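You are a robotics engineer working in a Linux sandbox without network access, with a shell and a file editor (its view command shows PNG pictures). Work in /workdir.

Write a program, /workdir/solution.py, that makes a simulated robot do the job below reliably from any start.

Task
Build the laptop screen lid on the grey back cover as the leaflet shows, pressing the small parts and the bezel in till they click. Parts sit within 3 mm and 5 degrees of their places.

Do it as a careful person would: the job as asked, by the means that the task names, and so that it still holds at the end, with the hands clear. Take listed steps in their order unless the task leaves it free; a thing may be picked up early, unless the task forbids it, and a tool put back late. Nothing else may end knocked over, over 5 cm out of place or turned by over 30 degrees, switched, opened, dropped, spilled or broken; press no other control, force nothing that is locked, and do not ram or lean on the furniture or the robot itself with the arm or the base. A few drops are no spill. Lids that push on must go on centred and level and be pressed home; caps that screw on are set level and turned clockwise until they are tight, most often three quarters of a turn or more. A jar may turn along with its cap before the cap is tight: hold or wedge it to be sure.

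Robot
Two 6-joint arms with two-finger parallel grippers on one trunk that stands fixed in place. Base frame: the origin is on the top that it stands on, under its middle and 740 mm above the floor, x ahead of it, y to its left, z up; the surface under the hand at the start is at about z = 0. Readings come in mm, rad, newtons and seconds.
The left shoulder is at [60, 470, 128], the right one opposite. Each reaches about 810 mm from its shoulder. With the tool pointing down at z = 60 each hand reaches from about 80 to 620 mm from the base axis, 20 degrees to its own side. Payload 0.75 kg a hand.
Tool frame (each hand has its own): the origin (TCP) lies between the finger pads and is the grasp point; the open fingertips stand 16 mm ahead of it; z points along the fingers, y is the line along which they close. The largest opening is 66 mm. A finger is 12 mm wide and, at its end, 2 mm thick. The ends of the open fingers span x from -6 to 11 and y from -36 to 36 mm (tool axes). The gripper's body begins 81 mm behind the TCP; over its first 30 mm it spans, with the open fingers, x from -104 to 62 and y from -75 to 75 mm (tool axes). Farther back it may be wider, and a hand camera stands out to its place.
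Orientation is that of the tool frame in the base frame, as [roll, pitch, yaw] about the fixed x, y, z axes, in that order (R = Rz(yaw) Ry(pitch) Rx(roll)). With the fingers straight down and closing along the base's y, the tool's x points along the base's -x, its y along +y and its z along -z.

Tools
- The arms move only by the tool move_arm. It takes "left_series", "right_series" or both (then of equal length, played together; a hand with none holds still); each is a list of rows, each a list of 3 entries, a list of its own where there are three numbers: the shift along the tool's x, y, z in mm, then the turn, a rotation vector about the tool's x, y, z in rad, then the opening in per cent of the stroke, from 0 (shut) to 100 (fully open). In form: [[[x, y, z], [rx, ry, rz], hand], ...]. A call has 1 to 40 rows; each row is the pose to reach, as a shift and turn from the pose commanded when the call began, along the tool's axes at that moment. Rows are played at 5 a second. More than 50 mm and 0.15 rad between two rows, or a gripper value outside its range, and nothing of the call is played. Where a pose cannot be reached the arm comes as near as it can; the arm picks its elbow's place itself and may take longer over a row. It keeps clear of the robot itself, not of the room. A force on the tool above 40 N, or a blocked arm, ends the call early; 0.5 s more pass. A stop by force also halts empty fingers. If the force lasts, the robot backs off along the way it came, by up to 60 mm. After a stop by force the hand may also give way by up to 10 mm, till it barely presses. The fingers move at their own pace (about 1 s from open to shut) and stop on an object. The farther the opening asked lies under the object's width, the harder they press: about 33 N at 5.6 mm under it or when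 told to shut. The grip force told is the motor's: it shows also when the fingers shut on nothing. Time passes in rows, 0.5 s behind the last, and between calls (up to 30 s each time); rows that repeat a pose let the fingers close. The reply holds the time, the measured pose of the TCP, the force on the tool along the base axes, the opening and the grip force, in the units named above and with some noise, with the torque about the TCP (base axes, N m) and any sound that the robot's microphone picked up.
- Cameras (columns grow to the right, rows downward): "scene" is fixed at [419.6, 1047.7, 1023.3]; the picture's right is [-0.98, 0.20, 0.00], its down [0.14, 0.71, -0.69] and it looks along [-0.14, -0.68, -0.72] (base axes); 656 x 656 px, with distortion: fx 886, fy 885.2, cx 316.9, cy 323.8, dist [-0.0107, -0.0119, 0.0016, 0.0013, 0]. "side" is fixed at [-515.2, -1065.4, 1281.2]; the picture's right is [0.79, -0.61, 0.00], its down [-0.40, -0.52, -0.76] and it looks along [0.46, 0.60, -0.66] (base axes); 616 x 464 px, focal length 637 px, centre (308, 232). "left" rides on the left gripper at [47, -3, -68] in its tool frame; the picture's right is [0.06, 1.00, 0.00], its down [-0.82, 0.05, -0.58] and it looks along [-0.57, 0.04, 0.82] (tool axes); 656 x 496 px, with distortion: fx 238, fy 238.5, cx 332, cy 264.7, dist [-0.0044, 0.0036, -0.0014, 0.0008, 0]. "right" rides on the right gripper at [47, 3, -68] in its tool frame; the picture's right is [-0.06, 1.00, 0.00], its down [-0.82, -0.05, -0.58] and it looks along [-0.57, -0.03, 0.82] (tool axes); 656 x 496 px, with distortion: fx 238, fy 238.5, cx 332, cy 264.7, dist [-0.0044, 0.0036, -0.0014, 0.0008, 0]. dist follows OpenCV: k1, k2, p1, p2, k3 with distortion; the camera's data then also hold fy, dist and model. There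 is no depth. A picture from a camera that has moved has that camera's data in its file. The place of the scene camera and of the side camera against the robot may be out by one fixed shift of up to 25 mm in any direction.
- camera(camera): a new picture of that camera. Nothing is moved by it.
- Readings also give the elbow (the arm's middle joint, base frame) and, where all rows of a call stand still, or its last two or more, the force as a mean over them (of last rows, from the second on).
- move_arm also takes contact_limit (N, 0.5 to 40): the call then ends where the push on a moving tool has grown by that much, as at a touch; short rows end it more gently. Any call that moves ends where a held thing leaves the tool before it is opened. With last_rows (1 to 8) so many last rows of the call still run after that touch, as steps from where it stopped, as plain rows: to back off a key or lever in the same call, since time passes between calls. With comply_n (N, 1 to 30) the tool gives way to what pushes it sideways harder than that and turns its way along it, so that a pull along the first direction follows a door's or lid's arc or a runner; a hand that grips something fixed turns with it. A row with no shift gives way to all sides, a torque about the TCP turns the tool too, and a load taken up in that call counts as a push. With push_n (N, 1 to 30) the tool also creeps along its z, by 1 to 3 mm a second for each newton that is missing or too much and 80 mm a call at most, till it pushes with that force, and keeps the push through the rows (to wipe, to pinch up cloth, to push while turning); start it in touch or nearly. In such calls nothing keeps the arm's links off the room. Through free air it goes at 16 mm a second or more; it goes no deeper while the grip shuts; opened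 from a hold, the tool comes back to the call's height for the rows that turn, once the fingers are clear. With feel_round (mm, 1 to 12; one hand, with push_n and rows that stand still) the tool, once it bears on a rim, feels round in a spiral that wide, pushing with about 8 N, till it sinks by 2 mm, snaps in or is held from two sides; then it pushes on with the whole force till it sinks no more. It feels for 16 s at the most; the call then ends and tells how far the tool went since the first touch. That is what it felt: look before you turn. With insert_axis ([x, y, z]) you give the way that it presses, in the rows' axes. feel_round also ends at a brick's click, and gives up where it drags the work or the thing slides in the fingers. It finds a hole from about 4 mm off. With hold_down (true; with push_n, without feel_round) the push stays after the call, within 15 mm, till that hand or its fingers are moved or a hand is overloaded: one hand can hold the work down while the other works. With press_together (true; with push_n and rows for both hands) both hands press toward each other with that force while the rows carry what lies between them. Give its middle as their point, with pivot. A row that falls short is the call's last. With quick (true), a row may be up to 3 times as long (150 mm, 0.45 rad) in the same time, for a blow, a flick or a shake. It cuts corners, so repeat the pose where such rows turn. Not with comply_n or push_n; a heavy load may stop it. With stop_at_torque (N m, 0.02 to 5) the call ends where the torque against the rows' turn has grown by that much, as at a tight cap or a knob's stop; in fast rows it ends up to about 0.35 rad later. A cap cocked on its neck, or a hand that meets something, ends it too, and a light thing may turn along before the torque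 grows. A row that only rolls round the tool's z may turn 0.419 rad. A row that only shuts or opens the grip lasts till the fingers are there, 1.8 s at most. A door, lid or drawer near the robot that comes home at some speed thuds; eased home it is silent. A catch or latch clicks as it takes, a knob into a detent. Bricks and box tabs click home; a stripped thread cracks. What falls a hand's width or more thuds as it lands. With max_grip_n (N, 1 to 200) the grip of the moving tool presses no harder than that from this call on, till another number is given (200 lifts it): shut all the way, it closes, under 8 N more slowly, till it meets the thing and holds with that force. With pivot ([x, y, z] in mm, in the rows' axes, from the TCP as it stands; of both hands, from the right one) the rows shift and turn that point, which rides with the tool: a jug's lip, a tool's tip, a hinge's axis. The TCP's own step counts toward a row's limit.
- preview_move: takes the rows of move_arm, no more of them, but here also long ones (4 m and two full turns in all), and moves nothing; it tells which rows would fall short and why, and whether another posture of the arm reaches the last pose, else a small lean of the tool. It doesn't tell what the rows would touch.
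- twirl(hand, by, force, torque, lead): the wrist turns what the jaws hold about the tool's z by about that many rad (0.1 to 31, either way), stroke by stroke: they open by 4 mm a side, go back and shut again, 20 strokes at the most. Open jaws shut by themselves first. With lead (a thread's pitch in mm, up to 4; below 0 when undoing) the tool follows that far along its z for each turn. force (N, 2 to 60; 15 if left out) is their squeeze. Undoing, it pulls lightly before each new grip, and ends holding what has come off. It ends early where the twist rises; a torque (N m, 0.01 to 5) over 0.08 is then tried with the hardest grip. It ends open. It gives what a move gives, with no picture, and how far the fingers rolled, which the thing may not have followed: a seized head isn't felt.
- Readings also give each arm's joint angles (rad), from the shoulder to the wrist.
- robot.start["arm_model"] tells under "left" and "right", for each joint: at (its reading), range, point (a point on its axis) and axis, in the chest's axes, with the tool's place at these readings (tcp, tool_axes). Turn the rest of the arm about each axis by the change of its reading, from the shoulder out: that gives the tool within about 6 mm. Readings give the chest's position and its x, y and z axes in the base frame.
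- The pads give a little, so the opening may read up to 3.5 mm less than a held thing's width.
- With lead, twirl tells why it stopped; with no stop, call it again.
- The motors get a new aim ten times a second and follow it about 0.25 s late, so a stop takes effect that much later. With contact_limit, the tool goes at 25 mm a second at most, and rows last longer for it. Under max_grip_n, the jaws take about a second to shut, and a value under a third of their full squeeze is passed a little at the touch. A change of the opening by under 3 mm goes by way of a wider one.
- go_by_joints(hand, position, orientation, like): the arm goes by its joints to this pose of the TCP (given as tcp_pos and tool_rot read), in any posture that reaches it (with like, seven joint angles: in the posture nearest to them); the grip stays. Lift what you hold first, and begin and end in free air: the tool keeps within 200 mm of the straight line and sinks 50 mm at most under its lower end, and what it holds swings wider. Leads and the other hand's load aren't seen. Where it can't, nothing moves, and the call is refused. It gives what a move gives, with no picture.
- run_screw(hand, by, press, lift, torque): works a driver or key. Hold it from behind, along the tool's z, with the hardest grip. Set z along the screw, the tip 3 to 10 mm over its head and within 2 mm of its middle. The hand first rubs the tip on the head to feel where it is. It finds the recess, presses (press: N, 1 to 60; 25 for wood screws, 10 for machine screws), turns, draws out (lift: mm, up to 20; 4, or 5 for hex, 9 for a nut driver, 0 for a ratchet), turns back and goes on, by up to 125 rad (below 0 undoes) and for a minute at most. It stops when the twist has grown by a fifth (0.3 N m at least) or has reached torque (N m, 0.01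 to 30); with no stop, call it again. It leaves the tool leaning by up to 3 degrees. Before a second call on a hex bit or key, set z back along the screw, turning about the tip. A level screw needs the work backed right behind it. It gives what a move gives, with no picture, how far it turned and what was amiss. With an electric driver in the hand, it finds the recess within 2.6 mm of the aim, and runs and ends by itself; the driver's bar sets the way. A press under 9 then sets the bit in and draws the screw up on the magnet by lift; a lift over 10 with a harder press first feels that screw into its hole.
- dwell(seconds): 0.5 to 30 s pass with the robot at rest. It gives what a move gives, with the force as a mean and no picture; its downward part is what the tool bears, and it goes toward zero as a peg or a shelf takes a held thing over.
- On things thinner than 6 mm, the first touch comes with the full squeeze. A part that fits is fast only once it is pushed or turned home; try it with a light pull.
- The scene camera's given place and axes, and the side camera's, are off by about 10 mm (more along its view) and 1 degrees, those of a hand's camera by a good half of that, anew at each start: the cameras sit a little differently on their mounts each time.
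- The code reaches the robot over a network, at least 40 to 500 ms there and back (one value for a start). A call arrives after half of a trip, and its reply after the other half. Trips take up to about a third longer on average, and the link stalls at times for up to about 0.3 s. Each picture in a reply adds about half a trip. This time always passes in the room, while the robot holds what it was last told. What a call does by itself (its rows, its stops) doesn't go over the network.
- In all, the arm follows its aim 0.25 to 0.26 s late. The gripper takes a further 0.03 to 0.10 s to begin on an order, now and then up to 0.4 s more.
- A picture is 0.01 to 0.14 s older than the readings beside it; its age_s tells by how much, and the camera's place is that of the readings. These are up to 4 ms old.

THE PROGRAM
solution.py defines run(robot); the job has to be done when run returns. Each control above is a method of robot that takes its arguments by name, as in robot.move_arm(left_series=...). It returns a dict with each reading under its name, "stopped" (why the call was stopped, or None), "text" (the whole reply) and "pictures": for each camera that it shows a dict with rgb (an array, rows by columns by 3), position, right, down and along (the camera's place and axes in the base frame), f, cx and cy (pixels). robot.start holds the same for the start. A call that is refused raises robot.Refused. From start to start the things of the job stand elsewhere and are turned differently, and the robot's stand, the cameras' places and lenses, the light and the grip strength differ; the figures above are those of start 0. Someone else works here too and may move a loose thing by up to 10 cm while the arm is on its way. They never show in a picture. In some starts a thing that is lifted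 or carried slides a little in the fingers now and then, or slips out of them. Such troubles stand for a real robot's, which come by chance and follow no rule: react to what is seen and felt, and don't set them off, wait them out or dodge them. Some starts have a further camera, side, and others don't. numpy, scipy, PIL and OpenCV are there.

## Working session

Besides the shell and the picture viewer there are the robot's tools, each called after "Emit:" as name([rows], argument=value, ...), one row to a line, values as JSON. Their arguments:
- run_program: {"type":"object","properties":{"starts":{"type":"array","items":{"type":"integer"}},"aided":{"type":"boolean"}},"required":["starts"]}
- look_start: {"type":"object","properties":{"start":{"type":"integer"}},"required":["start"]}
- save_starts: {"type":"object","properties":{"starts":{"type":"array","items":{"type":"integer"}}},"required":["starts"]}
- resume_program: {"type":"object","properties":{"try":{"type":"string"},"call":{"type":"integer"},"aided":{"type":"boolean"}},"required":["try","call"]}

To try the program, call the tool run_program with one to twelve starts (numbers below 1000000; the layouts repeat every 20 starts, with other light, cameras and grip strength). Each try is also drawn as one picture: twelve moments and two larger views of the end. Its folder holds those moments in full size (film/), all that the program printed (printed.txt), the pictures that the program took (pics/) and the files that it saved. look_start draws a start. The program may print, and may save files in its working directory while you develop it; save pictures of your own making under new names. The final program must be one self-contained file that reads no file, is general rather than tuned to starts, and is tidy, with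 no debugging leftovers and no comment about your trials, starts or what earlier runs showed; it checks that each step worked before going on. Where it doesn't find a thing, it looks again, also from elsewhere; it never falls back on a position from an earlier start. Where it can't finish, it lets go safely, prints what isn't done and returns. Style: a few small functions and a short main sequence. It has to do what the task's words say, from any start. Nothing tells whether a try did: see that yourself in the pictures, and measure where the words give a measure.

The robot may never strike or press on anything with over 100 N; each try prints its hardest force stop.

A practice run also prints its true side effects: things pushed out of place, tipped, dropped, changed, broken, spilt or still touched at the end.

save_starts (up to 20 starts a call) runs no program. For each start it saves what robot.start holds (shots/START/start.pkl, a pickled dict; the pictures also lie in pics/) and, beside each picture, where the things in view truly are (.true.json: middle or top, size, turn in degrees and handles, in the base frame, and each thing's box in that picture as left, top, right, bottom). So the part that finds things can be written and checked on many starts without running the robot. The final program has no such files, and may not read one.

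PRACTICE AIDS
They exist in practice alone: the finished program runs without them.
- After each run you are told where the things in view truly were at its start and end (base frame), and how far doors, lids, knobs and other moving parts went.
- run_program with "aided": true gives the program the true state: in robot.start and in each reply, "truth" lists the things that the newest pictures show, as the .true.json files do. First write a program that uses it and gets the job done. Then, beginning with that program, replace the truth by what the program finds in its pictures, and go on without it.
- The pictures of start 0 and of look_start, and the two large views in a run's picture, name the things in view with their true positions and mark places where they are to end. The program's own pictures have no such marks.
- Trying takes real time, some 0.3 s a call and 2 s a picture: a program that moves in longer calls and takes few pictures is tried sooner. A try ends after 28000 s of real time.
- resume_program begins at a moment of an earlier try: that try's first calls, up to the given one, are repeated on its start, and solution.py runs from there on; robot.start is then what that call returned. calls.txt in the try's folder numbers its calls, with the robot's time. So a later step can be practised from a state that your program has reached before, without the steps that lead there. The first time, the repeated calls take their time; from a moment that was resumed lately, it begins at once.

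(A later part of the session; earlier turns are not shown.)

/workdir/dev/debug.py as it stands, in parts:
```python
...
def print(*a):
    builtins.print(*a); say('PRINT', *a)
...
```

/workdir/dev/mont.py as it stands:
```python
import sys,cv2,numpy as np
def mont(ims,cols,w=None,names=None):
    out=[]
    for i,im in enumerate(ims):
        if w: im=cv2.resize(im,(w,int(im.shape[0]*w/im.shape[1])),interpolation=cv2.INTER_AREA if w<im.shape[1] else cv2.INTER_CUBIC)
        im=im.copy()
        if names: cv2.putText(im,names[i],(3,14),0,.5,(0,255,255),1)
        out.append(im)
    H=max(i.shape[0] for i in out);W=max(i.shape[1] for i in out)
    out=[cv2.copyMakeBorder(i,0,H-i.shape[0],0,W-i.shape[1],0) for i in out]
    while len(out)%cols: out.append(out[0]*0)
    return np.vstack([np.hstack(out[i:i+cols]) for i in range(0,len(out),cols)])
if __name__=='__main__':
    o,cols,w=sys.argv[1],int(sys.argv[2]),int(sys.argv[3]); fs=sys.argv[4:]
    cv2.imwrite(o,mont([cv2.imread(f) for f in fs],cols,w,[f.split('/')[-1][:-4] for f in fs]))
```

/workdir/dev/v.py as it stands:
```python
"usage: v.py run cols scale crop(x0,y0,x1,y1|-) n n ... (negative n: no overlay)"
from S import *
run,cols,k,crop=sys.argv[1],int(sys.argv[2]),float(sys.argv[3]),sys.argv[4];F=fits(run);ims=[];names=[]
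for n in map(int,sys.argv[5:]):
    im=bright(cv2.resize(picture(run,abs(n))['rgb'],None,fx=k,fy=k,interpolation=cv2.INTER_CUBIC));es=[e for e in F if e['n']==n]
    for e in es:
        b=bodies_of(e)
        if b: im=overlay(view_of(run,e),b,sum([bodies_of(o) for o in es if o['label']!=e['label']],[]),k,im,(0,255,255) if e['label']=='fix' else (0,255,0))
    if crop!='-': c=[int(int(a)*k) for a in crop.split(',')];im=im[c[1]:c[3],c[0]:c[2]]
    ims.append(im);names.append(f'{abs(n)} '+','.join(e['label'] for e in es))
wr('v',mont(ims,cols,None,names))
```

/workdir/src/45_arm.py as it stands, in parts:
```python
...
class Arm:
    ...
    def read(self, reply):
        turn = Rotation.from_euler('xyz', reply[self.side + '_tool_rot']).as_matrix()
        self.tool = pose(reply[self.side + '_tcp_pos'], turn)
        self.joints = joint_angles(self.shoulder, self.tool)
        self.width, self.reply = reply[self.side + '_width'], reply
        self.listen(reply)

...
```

View /workdir/view/v2.png

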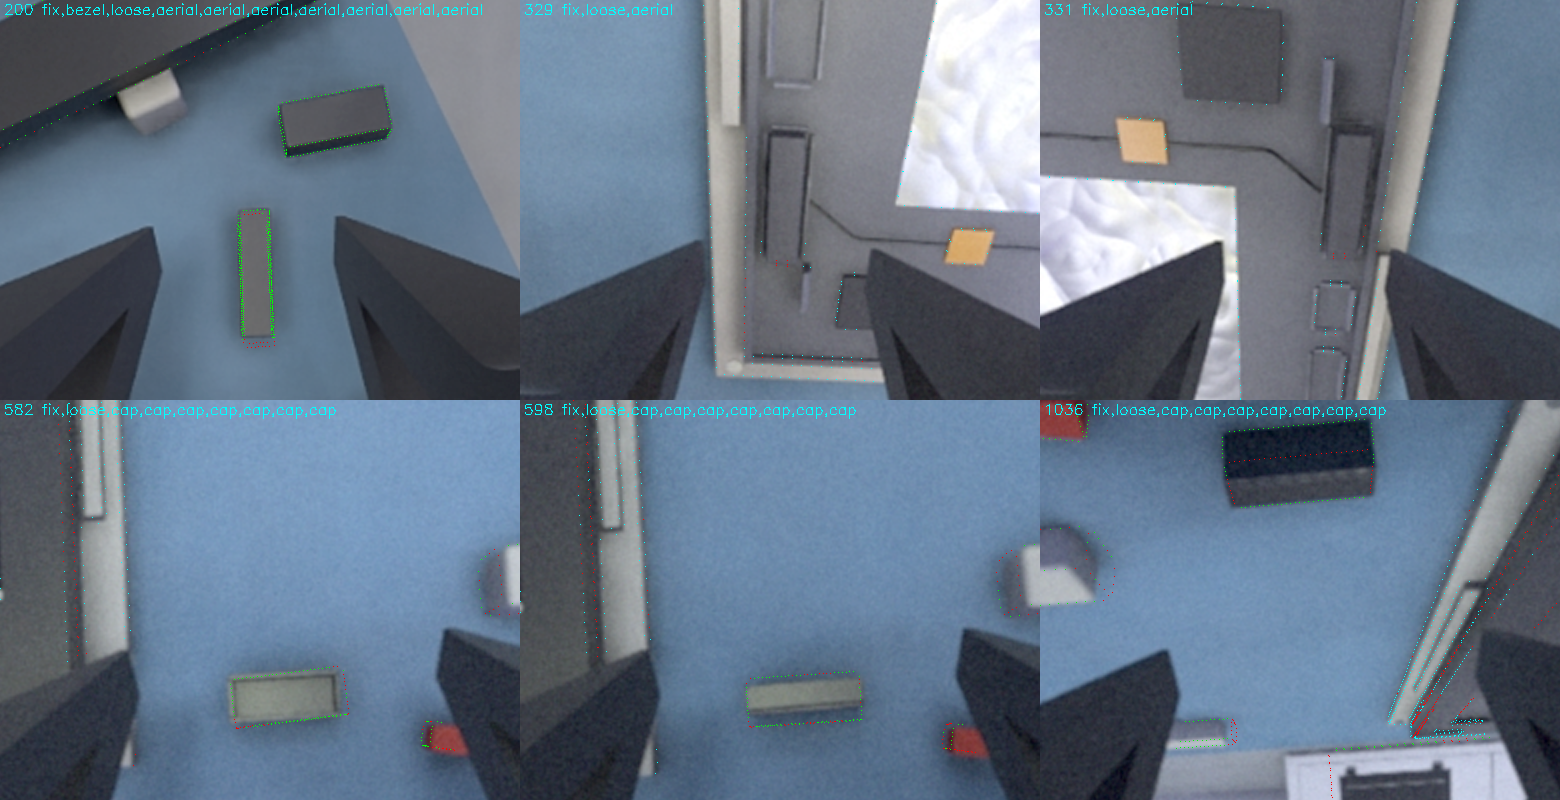

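```bash
cd /workdir/dev && python3 v.py 040_start3 1 2.4 0,0,656,420 417 && cp ../view/v.png ../view/a.png && python3 v.py 040_start3 1 2.4 0,0,656,230 418 && python3 -c "
import cv2,numpy as np
cv2.imwrite('../view/v2.png',np.vstack([cv2.imread('../view/a.png'),cv2.imread('../view/v.png')]))"; cd ..; ls runs/034_start126 | head -20;  sed -n '/===== panel/,/===== bezel/p' runs/034_start126/out.txt | grep -E "see panel|fix|PRINT|SLID|== move" | cut -c1-150 | head -40
```

```text
calls.txt
check.pkl
film
film.png
fits.pkl
out.txt
pics
printed.txt
settle.pkl
solution.py
[356 732s] == move panel left 0.0 grasp [ 3.  85.3  7.   0.   0.   0. ] from [412.4 581.5   3.2   0.   -0.3  88.7] to [374.9 -20.7  12.    0.    0.   
[359 741s]  see panel 359 0.89/135 [-0.5 -0.2 -0.5  0.  -0.1  0. ] [ 25.9 602.6   2.7  -0.1  -0.3  90.1]
[359 741s]  see panel 359 0.90/137 [-0.  -0.  -0.   0.  -0.1 -0.1] [ 25.9 602.6   2.7  -0.1  -0.3  90.1]
[362 745s]  see panel 362 0.94/111 [-0.3 -0.1  0.   0.1  0.  -0.1] [ 25.5 602.5   2.7  -0.1  -0.4  90. ]
[366 751s]  see panel 366 0.86/74 [-0.1 -1.2  1.2 -0.5 -1.1  0.3] [ 24.1 600.9  29.7  -0.9   0.2  90.2]
[370 768s]  fix left 370 0.95/30 [-0.  -0.3 -0.  -0.  -0.   0. ]
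[371 768s]  fix right 371 0.69/397 [-0.2 -0.4  0.1  0.1  0.1 -0.1]
[371 768s]  see panel 370 0.77/69 [-1.1 -0.3  3.5 -2.7  0.4  0.4] [ 3.8  1.6 37.9 -2.5  0.4  0.7]
[371 768s]  see panel 371 0.53/196 [-1.7 -1.3 -0.7  0.4 -0.7 -0.9] [ 2.1  0.2 37.2 -2.  -0.2 -0.2]
[379 779s]  fix left 379 0.75/114 [-2.   1.  -1.2 -0.3  0.3 -0. ]
[380 779s]  fix right 380 0.66/493 [-0.5  0.8  0.7 -0.3 -0.3  0.1]
[380 779s]  see panel 379 0.86/77 [-1.2  0.   3.6 -2.5  0.1  0. ] [ 0.5 -1.2 24.  -3.6 -0.1  0. ]
[380 779s]  see panel 380 0.56/233 [-1.2 -0.1 -2.2  0.8 -0.8 -0.6] [-0.7 -1.3 21.7 -2.8 -0.9 -0.5]
[387 788s]  fix left 387 0.80/121 [-0.3  0.4 -0.4 -0.2 -0.   0. ]
[388 788s]  fix right 388 0.70/411 [ 0.1  0.3  0.5 -0.1 -0.1  0. ]
[388 788s]  see panel 387 0.72/63 [ 0.4 -0.   2.8 -1.8  0.5 -0.5] [ 3.3 -0.9 22.9 -2.5 -0.2 -0.6]
[388 788s]  see panel 388 0.55/228 [-2.3 -0.2  0.1  0.1 -0.7 -0.8] [ 1.  -1.1 23.  -2.4 -0.9 -1.4]
[393 794s]  fix left 393 0.82/127 [-0.1  0.  -0.1 -0.   0.  -0. ]
[394 794s]  fix right 394 0.71/417 [ 0.2 -0.3  0.1  0.1  0.1 -0.2]
[394 794s]  see panel 393 0.79/70 [ 2.5 -0.5  2.6 -1.8  0.   0.8] [ 6.5 -1.5 23.2 -2.6 -0.7  0.9]
[394 794s]  see panel 394 0.55/231 [-0.7 -0.4 -0.6  0.4 -0.2 -0.3] [ 5.8 -2.  22.6 -2.2 -0.9  0.6]
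[401 803s]  fix left 401 0.83/129 [ 0.3  0.3  0.  -0.  -0.1  0.1]
[402 803s]  fix right 402 0.71/436 [ 0.2 -0.   0.1 -0.   0.1 -0.1]
[402 803s]  see panel 401 0.72/65 [ 1.1 -0.3  1.8 -1.3 -0.5  0.8] [ 5.6 -1.3 22.4 -1.8 -1.   1.1]
[402 803s]  see panel 402 0.56/237 [-0.3 -0.4  0.5 -0.1  0.  -0.2] [ 5.3 -1.7 22.9 -1.9 -1.   0.9]
[404 805s]  fix left 404 0.84/133 [ 0.2 -0.6 -0.1 -0.1  0.  -0.1]
[405 805s]  fix right 405 0.67/456 [ 0.4 -0.  -0.   0.3  0.   0.2]
[405 805s]  see panel 404 0.65/58 [ 0.5 -0.2  0.6 -0.5 -0.4  0.5] [ 5.  -1.3 22.3 -1.4 -0.5  0.5]
[405 805s]  see panel 405 0.57/238 [ 0.8  0.3  0.8 -0.3  0.2  0.3] [ 5.8 -1.  23.1 -1.7 -0.3  0.8]
[412 814s]  fix left 412 0.82/100 [ 2.8  0.2  0.8 -0.1 -0.4 -0.1]
[413 814s]  fix right 413 0.75/454 [-0.3  0.1  0.  -0.3 -0.  -0.1]
[413 814s]  see panel 412 0.68/63 [ 1.7 -0.1  2.9 -1.9  0.3  0.9] [ 8.5 -1.2 24.9 -3.   0.   0.8]
[413 814s]  see panel 413 0.50/206 [ 0.2 -0.6 -0.4  0.1  0.2 -0.4] [ 8.7 -1.8 24.5 -2.9  0.2  0.4]
[413 814s] PRINT the panel could not be lined up
[423 841s]  see panel 423 0.91/123 [-1.9  1.4 -3.1  0.4 -0.8 -0.5] [ 24.1 605.4   3.4  -0.3  -0.4  89.8]
[426 848s]  see panel 426 0.91/629 [ 0.1  0.7 -1.5  0.4  0.3 -0.2] [ 24.1 606.    1.9  -0.   -0.8  89.6]
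[428 853s]  see panel 428 0.93/706 [ 0.2 -0.4 -0.1  0.  -0.   0.1] [ 24.3 605.6   1.7  -0.1  -0.8  89.7]
[428 853s] == move panel left 0.0 grasp [  3.   85.3   7.    0.    0.  180. ] from [410.3 584.7   1.7  -0.1  -1.   88.2] to [374.9 -20.7  12.    0.   
[430 863s]  fix left 430 0.60/162 [ 0.6 -0.   0.  -0.4 -0.   0.2]
[430 863s]  see panel 430 0.86/218 [ 0.5  0.   0.7 -0.1 -0.1  0. ] [ 24.6 606.    2.5  -0.2  -0.8  89.6]
```

View /workdir/view/v2.png

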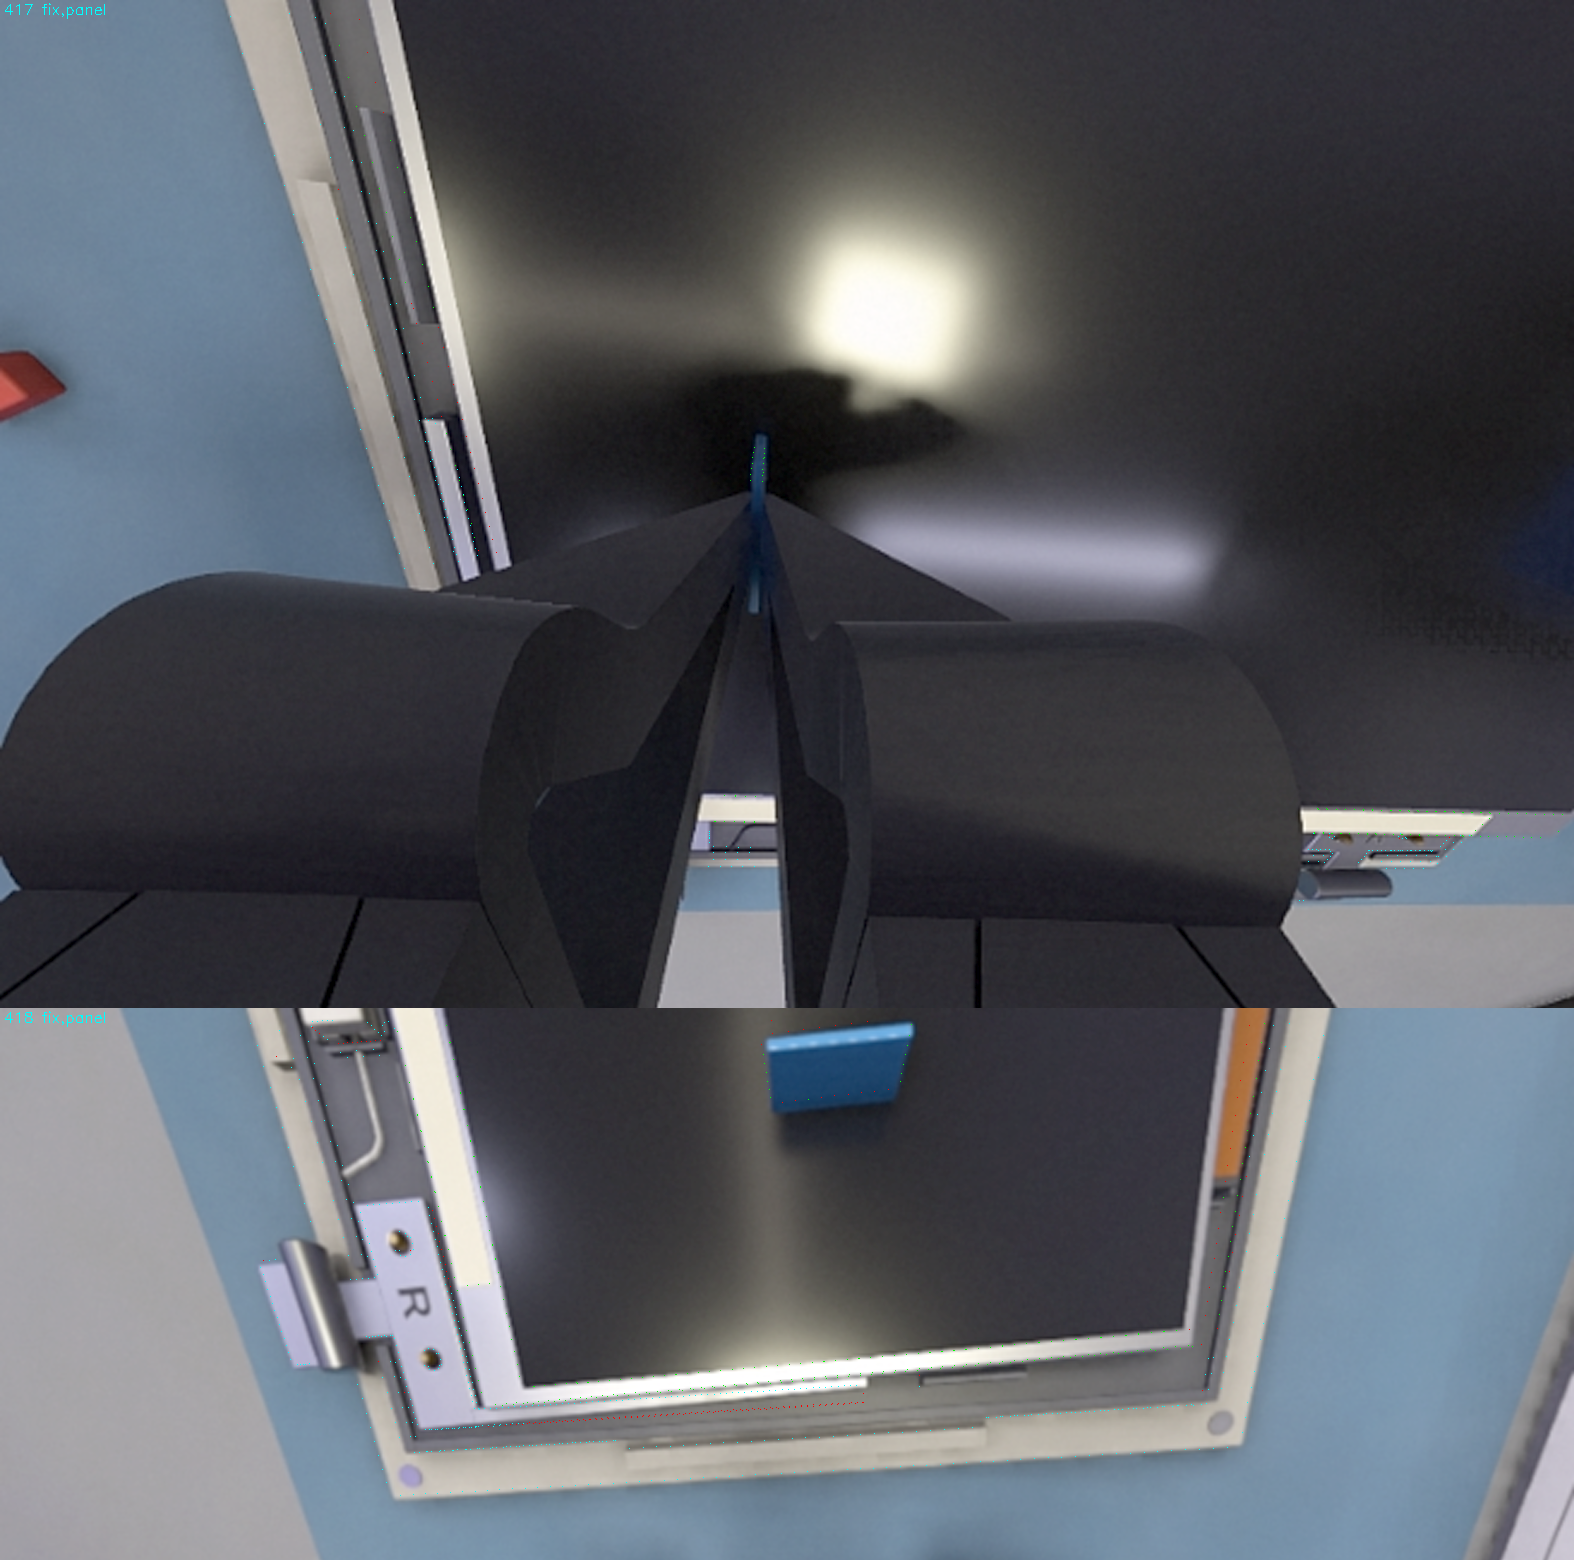

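```bash
cd /workdir && cat dev/S.py dev/B.py | cut -c1-220; grep -n "def note_measure" -A22 dev/*.py | cut -c1-220 | head -60; nproc; ls -d runs/*/fits.pkl | wc -l; ls -d runs/*/fits.pkl | cut -c6-8 | uniq -c | tr '\n' ' '
```

```text
import glob,pickle,json,sys,time,os
for _f in sorted(glob.glob('/workdir/src/*.py')): exec(compile(open(_f).read(),_f,'exec'))
sys.path.insert(0,'/workdir/dev')
from mont import mont
np.set_printoptions(suppress=True,precision=1,linewidth=200)
def show(d): return np.array2string(np.r_[d[:3], np.degrees(d[3:])], precision=1)
def showp(T): return show(np.r_[T[:3, 3], Rotation.from_matrix(T[:3, :3]).as_euler('xyz')])
def wr(n,im): cv2.imwrite(f'/workdir/view/{n}.png',np.ascontiguousarray(im[:,:,::-1]))
def rundir(r): return glob.glob(f'/workdir/runs/{r}')[0]
def picture(run,n):
    cams=[int(l.split()[0]) for l in open(rundir(run)+'/calls.txt') if l.strip().endswith('camera')]
    fs=sorted((f for f in glob.glob(f'{rundir(run)}/pics/*.png') if not os.path.basename(f).startswith('000')),key=lambda f:int(os.path.basename(f).split('_')[0]))
    assert len(fs)<=len(cams),(len(fs),len(cams))
    f=fs[cams.index(n)]; p=json.load(open(f[:-4]+'.json')); p['rgb']=cv2.imread(f)[:,:,::-1].copy(); return p
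def fits(run):
    out=[];f=open(rundir(run)+'/fits.pkl','rb')
    while True:
        try: out.append(pickle.load(f))
        except EOFError: return out
def view_of(run,e):
    v=View(picture(run,e['n']),e['camera']); v.free=cv2.imdecode(e['free'],0); v.n=e['n']; v.spread=spread_of(2,1,.008,.008); v.pivot=carry(v.camera,(0,0,83)); return v
def bodies_of(e): return [(SHAPES[k],T) for k,T in e['bodies'] if k in SHAPES]
def overlay(v,bodies,others=(),k=2,im=None,col=(0,255,0)):
    P,D,W,w,_=visible_edges(v,bodies,others)
    if im is None: im=cv2.resize(v.rgb,None,fx=k,fy=k,interpolation=cv2.INTER_CUBIC)
    if not len(P): return im
    u,n,_=v.edge_normals(P,D)
    o,st=edge_candidates(v,u,n,W,3);j=(st*np.exp(-o*o/4)).argmax(1)
    for i,a in enumerate(u):
        p=(a*k+(k-1)/2); good=st[i,j[i]]*np.exp(-.5*(o[i,j[i]]/1.2)**2)>.3
        if 0<=p[0]<im.shape[1]-1 and 0<=p[1]<im.shape[0]-1: im[int(round(p[1])),int(round(p[0]))]=col if good else (255,0,0)
    return im
def bright(im,g=.7): return (255*(im/255.)**g).astype('u1')
import sys; sys.path.insert(0,'/workdir/dev')
from S import *
def load_bench(run,n):
    f=open(f'/workdir/runs/{run}/check.pkl','rb');L=[]
    while True:
        try: L.append(pickle.load(f))
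        except EOFError: break
    c=[c for c in L if len(c['built'])==n][0]
    st=pickle.load(open(glob.glob('/workdir/shots/*/start.pkl')[0],'rb'))
    b=Bench(type('R',(),dict(start=st)));b.nest=Thing('nest',c['nest'])
    for k in ('loose','built','scenery'): setattr(b,k,[Thing(*t) for t in c[k]])
    for a,d in zip(b.arms,c['arms']):
        a.calibration.errors,a.calibration.samples=d.pop('errors'),d.pop('samples');vars(a).update(d)
    return b
if __name__=='__main__':
  for run in ('017_start0','017_start7','017_start9','017_start10','017_start12','017_start13'):
    for n,kind in ((9,'panel'),(10,'bezel')):
        b=load_bench(run,n);t=b.sightings(kind)[0];m=plan_move(b,t,free_seats(b,kind))
        m.arm.joints=m.arm.joints_for(pose(UP*25)@m.goal@m.grasp);h=b.other(m.arm);h.opening=WIDEST
        p=side_view_pose(b,h);print(run,kind,m.arm.side,showp(m.grasp),showp(inv(b.nest.pose)@p),h.reaches(p),round(b.clearance(h,[h.joints_for(p)])),len(t.footprint()))
dev/debug.py:46:def note_measure(thing, view, fit, before):
dev/debug.py-47-    if fit.support > 0:
dev/debug.py-48-        say(' see', thing.kind, view.n, f'{fit.score:.2f}/{fit.support:.0f}', show(difference(fit.motion @ before, before)), showp(rel(thing.pose))); keep(thing.kind, view, [(thing.shape, fit.motion @ bef
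dev/debug.py-49-def note_fix(bench, arm, view, fit, tips):
dev/debug.py-50-    if fit.support > 0:
dev/debug.py-51-        say(' fix', arm.side, view.n, f'{fit.score:.2f}/{fit.support:.0f}', show(difference(inv(fit.motion) @ tips, tips)))
dev/debug.py-52-        keep('fix', view, [(t.shape, fit.motion @ t.pose) for t in [bench.nest] + bench.built], joints=arm.joints, side=arm.side, others=[(t.kind, t.pose) for t in bench.loose])
dev/debug.py-53-def note_truth(bench, thing):
dev/debug.py-54-    if true_cover() is None: return
dev/debug.py-55-    L = [(inv(true_cover()) @ tpose(thing.kind, t), t) for t in DBG.last if t['name'] == TRUE[thing.kind]]
dev/debug.py-56-    if L:
dev/debug.py-57-        T, t = min(L, key=lambda e: norm((e[0] - rel(thing.pose))[:3, 3]))
dev/debug.py-58-        say(' TRUE', thing.kind, showp(T), 'tilt', t['tilt'], t['foot_top_z'], 'est-true', (rel(thing.pose) - T)[:3, 3], 'cover', [np.subtract(u['centre'][:2], DBG.cover[:2, 3]) for u in DBG.last if u['na
dev/debug.py-59-def note_loose(bench, views):
dev/debug.py-60-    def err(t):
dev/debug.py-61-        if true_cover() is None or t.kind not in TRUE: return ''
dev/debug.py-62-        return '~%.0f' % min([norm((inv(true_cover()) @ tpose(t.kind, u) - rel(t.pose))[:2, 3]) for u in DBG.truth.get(TRUE[t.kind], [])], default=-1)
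dev/debug.py-63-    say('loose', [v.n for v in views][:3], '; '.join(f'{t.kind} {rel(t.pose)[0, 3]:.0f},{rel(t.pose)[1, 3]:.0f} {t.clarity:.1f}{err(t)}' for t in sorted(bench.loose, key=lambda t: t.kind)))
dev/debug.py-64-    for v in views: keep('loose', v, [tuple(t) for t in bench.loose + bench.scenery])
dev/debug.py-65-def checkpoint(bench):
dev/debug.py-66-    th = lambda L: [(t.kind, t.pose, t.spread, t.clarity) for t in L]
dev/debug.py-67-    with open('check.pkl', 'ab') as f:
dev/debug.py-68-        pickle.dump(dict(call=DBG.calls, t=DBG.t, cover=true_cover(), nest=bench.nest.pose, loose=th(bench.loose), built=th(bench.built), scenery=th(bench.scenery),
2
172
      2 010       2 011       4 014       8 015      10 016      12 017      12 018      12 019       1 021      12 022       1 023      12 024      12 025       1 026       1 027      12 028       1 029       1 030       1 031       1 032       1 033      12 034      12 036      10 038       9 039      10 040 
```

```bash
cd /workdir && sed -n 36,48p dev/debug.py | cut -c1-400; cat > dev/pan.py <<'E'
import glob,re,numpy as np
rows=[]
for f in sorted(glob.glob('runs/0[2-4]*/out.txt')):
    if int(f[5:8])<22: continue
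    t=open(f).read()
    if '===== panel' not in t: continue
    t=t.split('===== panel')[1].split('===== bezel')[0]
    if 'side view' not in t: continue
    t=t.split('side view')[1].split('TOUCH')[0].split('PRINT')[0]
    see=re.findall(r'see panel (\d+) ([\d.]+)/(\d+) \[(.*?)\] \[(.*?)\]',t)
    out=[]
    for a,b in zip(see[::2],see[1::2]):
        p=np.array(b[4].split(),float)
        out.append(f"{a[1][1:]}/{b[1][1:]} z{p[2]:.0f} r{p[3]:.1f}")
    print(f[5:-8], 'SLID' if 'SLID' in t else '', ' | '.join(out[:5]))
E
python3 dev/pan.py | cut -c1-150
```

```text
        pickle.dump(dict(label=label, n=view.n, camera=view.camera.copy(), free=cv2.imencode('.png', view.free)[1], bodies=[(names.get(id(s)), T) for s, T in bodies], **more), f)
TRUE = {'aerial': 'copper aerial', 'microphone': 'pink microphone', 'webcam': 'green webcam board', 'catch': 'gold lid catch', 'clip': 'white wire clip', 'cap': 'hinge cap', 'bumper': 'red bumper',
        'left hinge': 'left lid hinge', 'right hinge': 'right lid hinge', 'panel': 'new display panel', 'bezel': 'new black bezel', 'cover': 'grey back cover'}
def tpose(kind, t):
    T = flat(*t['centre'][:2], t['foot_top_z'][0], rad(t['yaw'] + 90))
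    return T @ pose((-35, -4 if 'left' in kind else 4, 0)) if 'hinge' in kind else T
def true_cover():
    if not hasattr(DBG, 'cover') and TRUE['cover'] in DBG.truth: DBG.cover = flat(*DBG.truth[TRUE['cover']][0]['centre'][:2], 0)
    return getattr(DBG, 'cover', None)
def rel(T): return inv(DBG.bench.nest.pose) @ T if DBG.bench.nest else T
def note_measure(thing, view, fit, before):
    if fit.support > 0:
        say(' see', thing.kind, view.n, f'{fit.score:.2f}/{fit.support:.0f}', show(difference(fit.motion @ before, before)), showp(rel(thing.pose))); keep(thing.kind, view, [(thing.shape, fit.motion @ before)])
022_start80  .69/.80 z32 r1.1 | .81/.82 z19 r-0.6
022_start81  .83/.83 z28 r1.0 | .85/.82 z14 r0.3 | .84/.81 z20 r0.1 | .83/.82 z20 r-0.2
022_start82  .67/.84 z33 r0.8 | .90/.80 z19 r-0.4 | .62/.73 z22 r-0.1 | .76/.79 z21 r-0.2
022_start83  .66/.80 z28 r1.1 | .65/.77 z23 r-0.7 | .65/.76 z19 r-0.1
022_start84  .76/.75 z36 r0.3 | .78/.74 z20 r0.4 | .88/.64 z20 r-1.7 | .79/.74 z20 r-0.3 | .95/.75 z19 r-0.7
022_start85  .73/.86 z33 r0.8 | .79/.83 z19 r-0.3
022_start86  .74/.83 z34 r0.3 | .84/.82 z19 r-0.1
022_start88  .78/.86 z33 r0.3 | .73/.83 z18 r-1.0
022_start91  .73/.80 z37 r-0.2 | .86/.77 z18 r-0.6 | .73/.76 z20 r-0.8
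022_start94  .75/.82 z34 r0.4 | .84/.83 z18 r0.2 | .79/.79 z18 r0.1
022_start98  .81/.87 z36 r0.6 | .85/.84 z18 r-0.1
024_start100  .87/.83 z38 r-0.7 | .78/.73 z20 r0.2
024_start101  .93/.79 z32 r1.0 | .83/.79 z18 r-0.1 | .75/.74 z20 r-0.4
024_start103  .70/.87 z35 r0.2 | .69/.83 z19 r-0.5
024_start117  .53/.84 z34 r0.8 | .70/.79 z20 r-0.2
024_start87  .85/.82 z33 r0.7 | .85/.79 z17 r0.3 | .92/.78 z19 r-0.8
024_start89 SLID .26/.58 z39 r-0.9 | .35/.87 z38 r0.7 | .69/.77 z18 r-0.1 | .72/.73 z19 r-0.8
024_start90  .73/.72 z33 r0.8 | .71/.74 z19 r-0.1
024_start92  .76/.86 z34 r0.3 | .87/.73 z18 r-0.4 | .82/.76 z20 r-0.4
024_start93  .73/.85 z32 r0.9 | .63/.86 z18 r0.3 | .72/.80 z20 r-0.4
024_start95  .72/.61 z34 r0.1 | .69/.69 z21 r-0.1 | .70/.74 z20 r-0.5
024_start96  .74/.83 z34 r0.3 | .80/.80 z20 r-0.4
024_start99  .63/.87 z32 r0.6 | .73/.82 z18 r-0.6 | .66/.81 z20 r-0.3
025_start102  .71/.81 z34 r0.8 | .84/.82 z18 r0.1 | .75/.79 z21 r-0.4
025_start104  .82/.85 z34 r0.2 | .75/.76 z19 r-0.1 | .83/.82 z20 r0.0 | .87/.68 z19 r-0.7
025_start105  .71/.84 z32 r0.6 | .84/.80 z18 r0.2 | .64/.79 z21 r-0.4
025_start106  .88/.87 z33 r0.3 | .82/.84 z19 r-0.3 | .86/.77 z21 r-0.8 | .81/.77 z20 r-0.6
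025_start107  .82/.84 z33 r0.5 | .82/.81 z17 r-0.1 | .76/.80 z20 r-0.6
025_start108  .71/.82 z36 r0.3 | .85/.78 z18 r-0.3 | .75/.72 z21 r-0.4 | .76/.77 z21 r0.1
025_start109  .28/.54 z38 r-0.8 | .26/.69 z40 r-1.1 | .48/.50 z18 r0.5 | .43/.50 z18 r-0.3 | .50/.40 z20 r-0.2
025_start111  .71/.84 z34 r0.7 | .73/.81 z19 r-0.4
025_start112  .87/.80 z34 r0.4 | .78/.78 z19 r-0.2 | .89/.79 z20 r-0.2
025_start115  .79/.83 z33 r0.1 | .79/.80 z17 r-0.1 | .71/.79 z19 r-0.4
025_start137  .83/.64 z34 r-0.4 | .82/.62 z20 r-0.4 | .86/.61 z20 r-0.2 | .92/.60 z20 r-0.7
028_start120  .87/.85 z34 r0.6 | .84/.77 z20 r0.2
028_start121  .81/.79 z35 r0.4 | .81/.79 z18 r0.6 | .82/.76 z21 r-0.2
028_start122  .71/.86 z33 r0.7 | .85/.81 z19 r-0.9 | .83/.81 z21 r-0.0 | .90/.80 z20 r-0.8
028_start123  .62/.74 z29 r0.8 | .64/.77 z16 r0.2 | .67/.75 z18 r-0.1 | .64/.74 z19 r-0.3
028_start125  .75/.81 z33 r0.4 | .83/.79 z20 r0.7 | .87/.79 z20 r-0.3
028_start129 SLID .22/.50 z31 r1.8 | .45/.72 z38 r0.6 | .67/.61 z17 r1.2 | .57/.48 z19 r0.1 | .59/.57 z20 r-1.3
028_start132  .77/.85 z33 r0.6 | .82/.81 z19 r-0.6
028_start133  .77/.80 z35 r0.4 | .94/.82 z19 r-0.6 | .76/.80 z22 r-0.2
028_start134  .66/.83 z31 r0.5 | .65/.78 z19 r0.1 | .68/.76 z20 r-0.3
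028_start135  .91/.82 z34 r0.7 | .87/.79 z19 r0.3
028_start136  .75/.86 z36 r0.2 | .76/.79 z19 r0.2 | .74/.81 z20 r-0.5
028_start138  .88/.87 z34 r0.6 | .77/.83 z17 r-0.2 | .69/.82 z19 r-0.3 | .66/.79 z20 r-0.5
034_start124  .74/.84 z34 r0.5 | .93/.79 z19 r-0.5 | .84/.79 z19 r-0.2 | .79/.78 z20 r-0.5
034_start126  .77/.53 z37 r-2.0 | .86/.56 z22 r-2.8 | .72/.55 z23 r-2.4 | .79/.55 z23 r-2.2 | .72/.56 z23 r-1.9
034_start127  .74/.77 z33 r0.6 | .77/.78 z20 r-0.7 | .71/.79 z20 r-0.6
034_start128  .68/.82 z33 r0.6 | .74/.81 z18 r0.1 | .72/.81 z20 r-0.6
034_start130  .80/.82 z34 r0.6 | .79/.77 z18 r-0.3 | .83/.76 z20 r-0.8
034_start131  .83/.79 z33 r0.5 | .85/.78 z20 r-0.4
034_start139  .87/.88 z35 r0.6 | .81/.84 z19 r-0.1 | .71/.82 z20 r-0.7
034_start141  .76/.84 z33 r0.3 | .91/.79 z17 r-0.0 | .77/.78 z20 r-0.6
034_start149  .68/.79 z34 r0.1 | .61/.72 z19 r-0.1
034_start153  .35/.50 z37 r-0.5 | .52/.59 z26 r1.0 | .38/.83 z18 r1.6 | .59/.85 z14 r1.5 | .55/.85 z14 r1.1
034_start156  .88/.86 z33 r0.6 | .77/.83 z18 r-0.2 | .76/.79 z20 r-0.4
034_start157  .75/.82 z34 r0.2 | .87/.78 z19 r-0.7
036_start201  .76/.82 z31 r0.4 | .78/.79 z19 r-0.3 | .74/.80 z19 r-0.2
036_start207  .84/.86 z33 r0.7 | .86/.80 z17 r-0.1 | .70/.80 z20 r-0.4
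036_start210  .70/.50 z37 r-3.0 | .67/.81 z15 r0.5 | .75/.78 z16 r0.8 | .66/.79 z20 r-0.2
036_start212  .71/.85 z34 r0.6 | .84/.82 z18 r-0.2 | .73/.82 z18 r-1.1
036_start213  .77/.83 z32 r0.7 | .77/.75 z18 r0.3
036_start214  .86/.81 z30 r1.0 | .92/.79 z21 r-0.0
036_start215  .73/.64 z28 r1.7 | .77/.79 z16 r-0.4 | .86/.77 z21 r-0.7 | .85/.77 z21 r-0.7
036_start216  .90/.83 z33 r0.8 | .88/.76 z18 r-1.0 | .73/.77 z20 r-0.3 | .87/.74 z19 r-1.1
036_start217  .90/.76 z33 r1.1 | .84/.76 z20 r0.1
036_start218  .60/.84 z32 r0.6 | .50/.82 z18 r-0.0 | .53/.82 z19 r-0.4
036_start219  .75/.83 z35 r0.5 | .75/.83 z18 r-0.6 | .73/.80 z20 r-0.7
036_start235  .66/.81 z32 r0.5 | .67/.77 z19 r-0.3 | .65/.83 z18 r-0.5 | .65/.78 z21 r-0.6
040_start1  .91/.84 z33 r0.6 | .89/.83 z19 r0.1
040_start10  .82/.84 z32 r0.7 | .94/.79 z18 r-0.5 | .87/.61 z20 r-0.6 | .81/.74 z20 r-0.3
040_start11  .84/.76 z33 r1.0 | .95/.78 z20 r-0.0
040_start14  .77/.79 z33 r0.8 | .79/.76 z20 r-0.0
040_start3 SLID .55/.32 z38 r-1.8 | .80/.52 z30 r2.8 | .67/.55 z20 r0.5 | .67/.58 z22 r-0.8 | .66/.80 z23 r-1.1
040_start5  .73/.81 z33 r0.7 | .92/.79 z19 r0.3
040_start7  .76/.82 z33 r0.6 | .72/.79 z16 r0.2 | .83/.77 z21 r-0.6
040_start8  .85/.85 z33 r0.7 | .79/.80 z19 r-0.1
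040_start9  .65/.86 z32 r0.4 | .67/.80 z19 r-0.7 | .65/.81 z19 r-0.5
```

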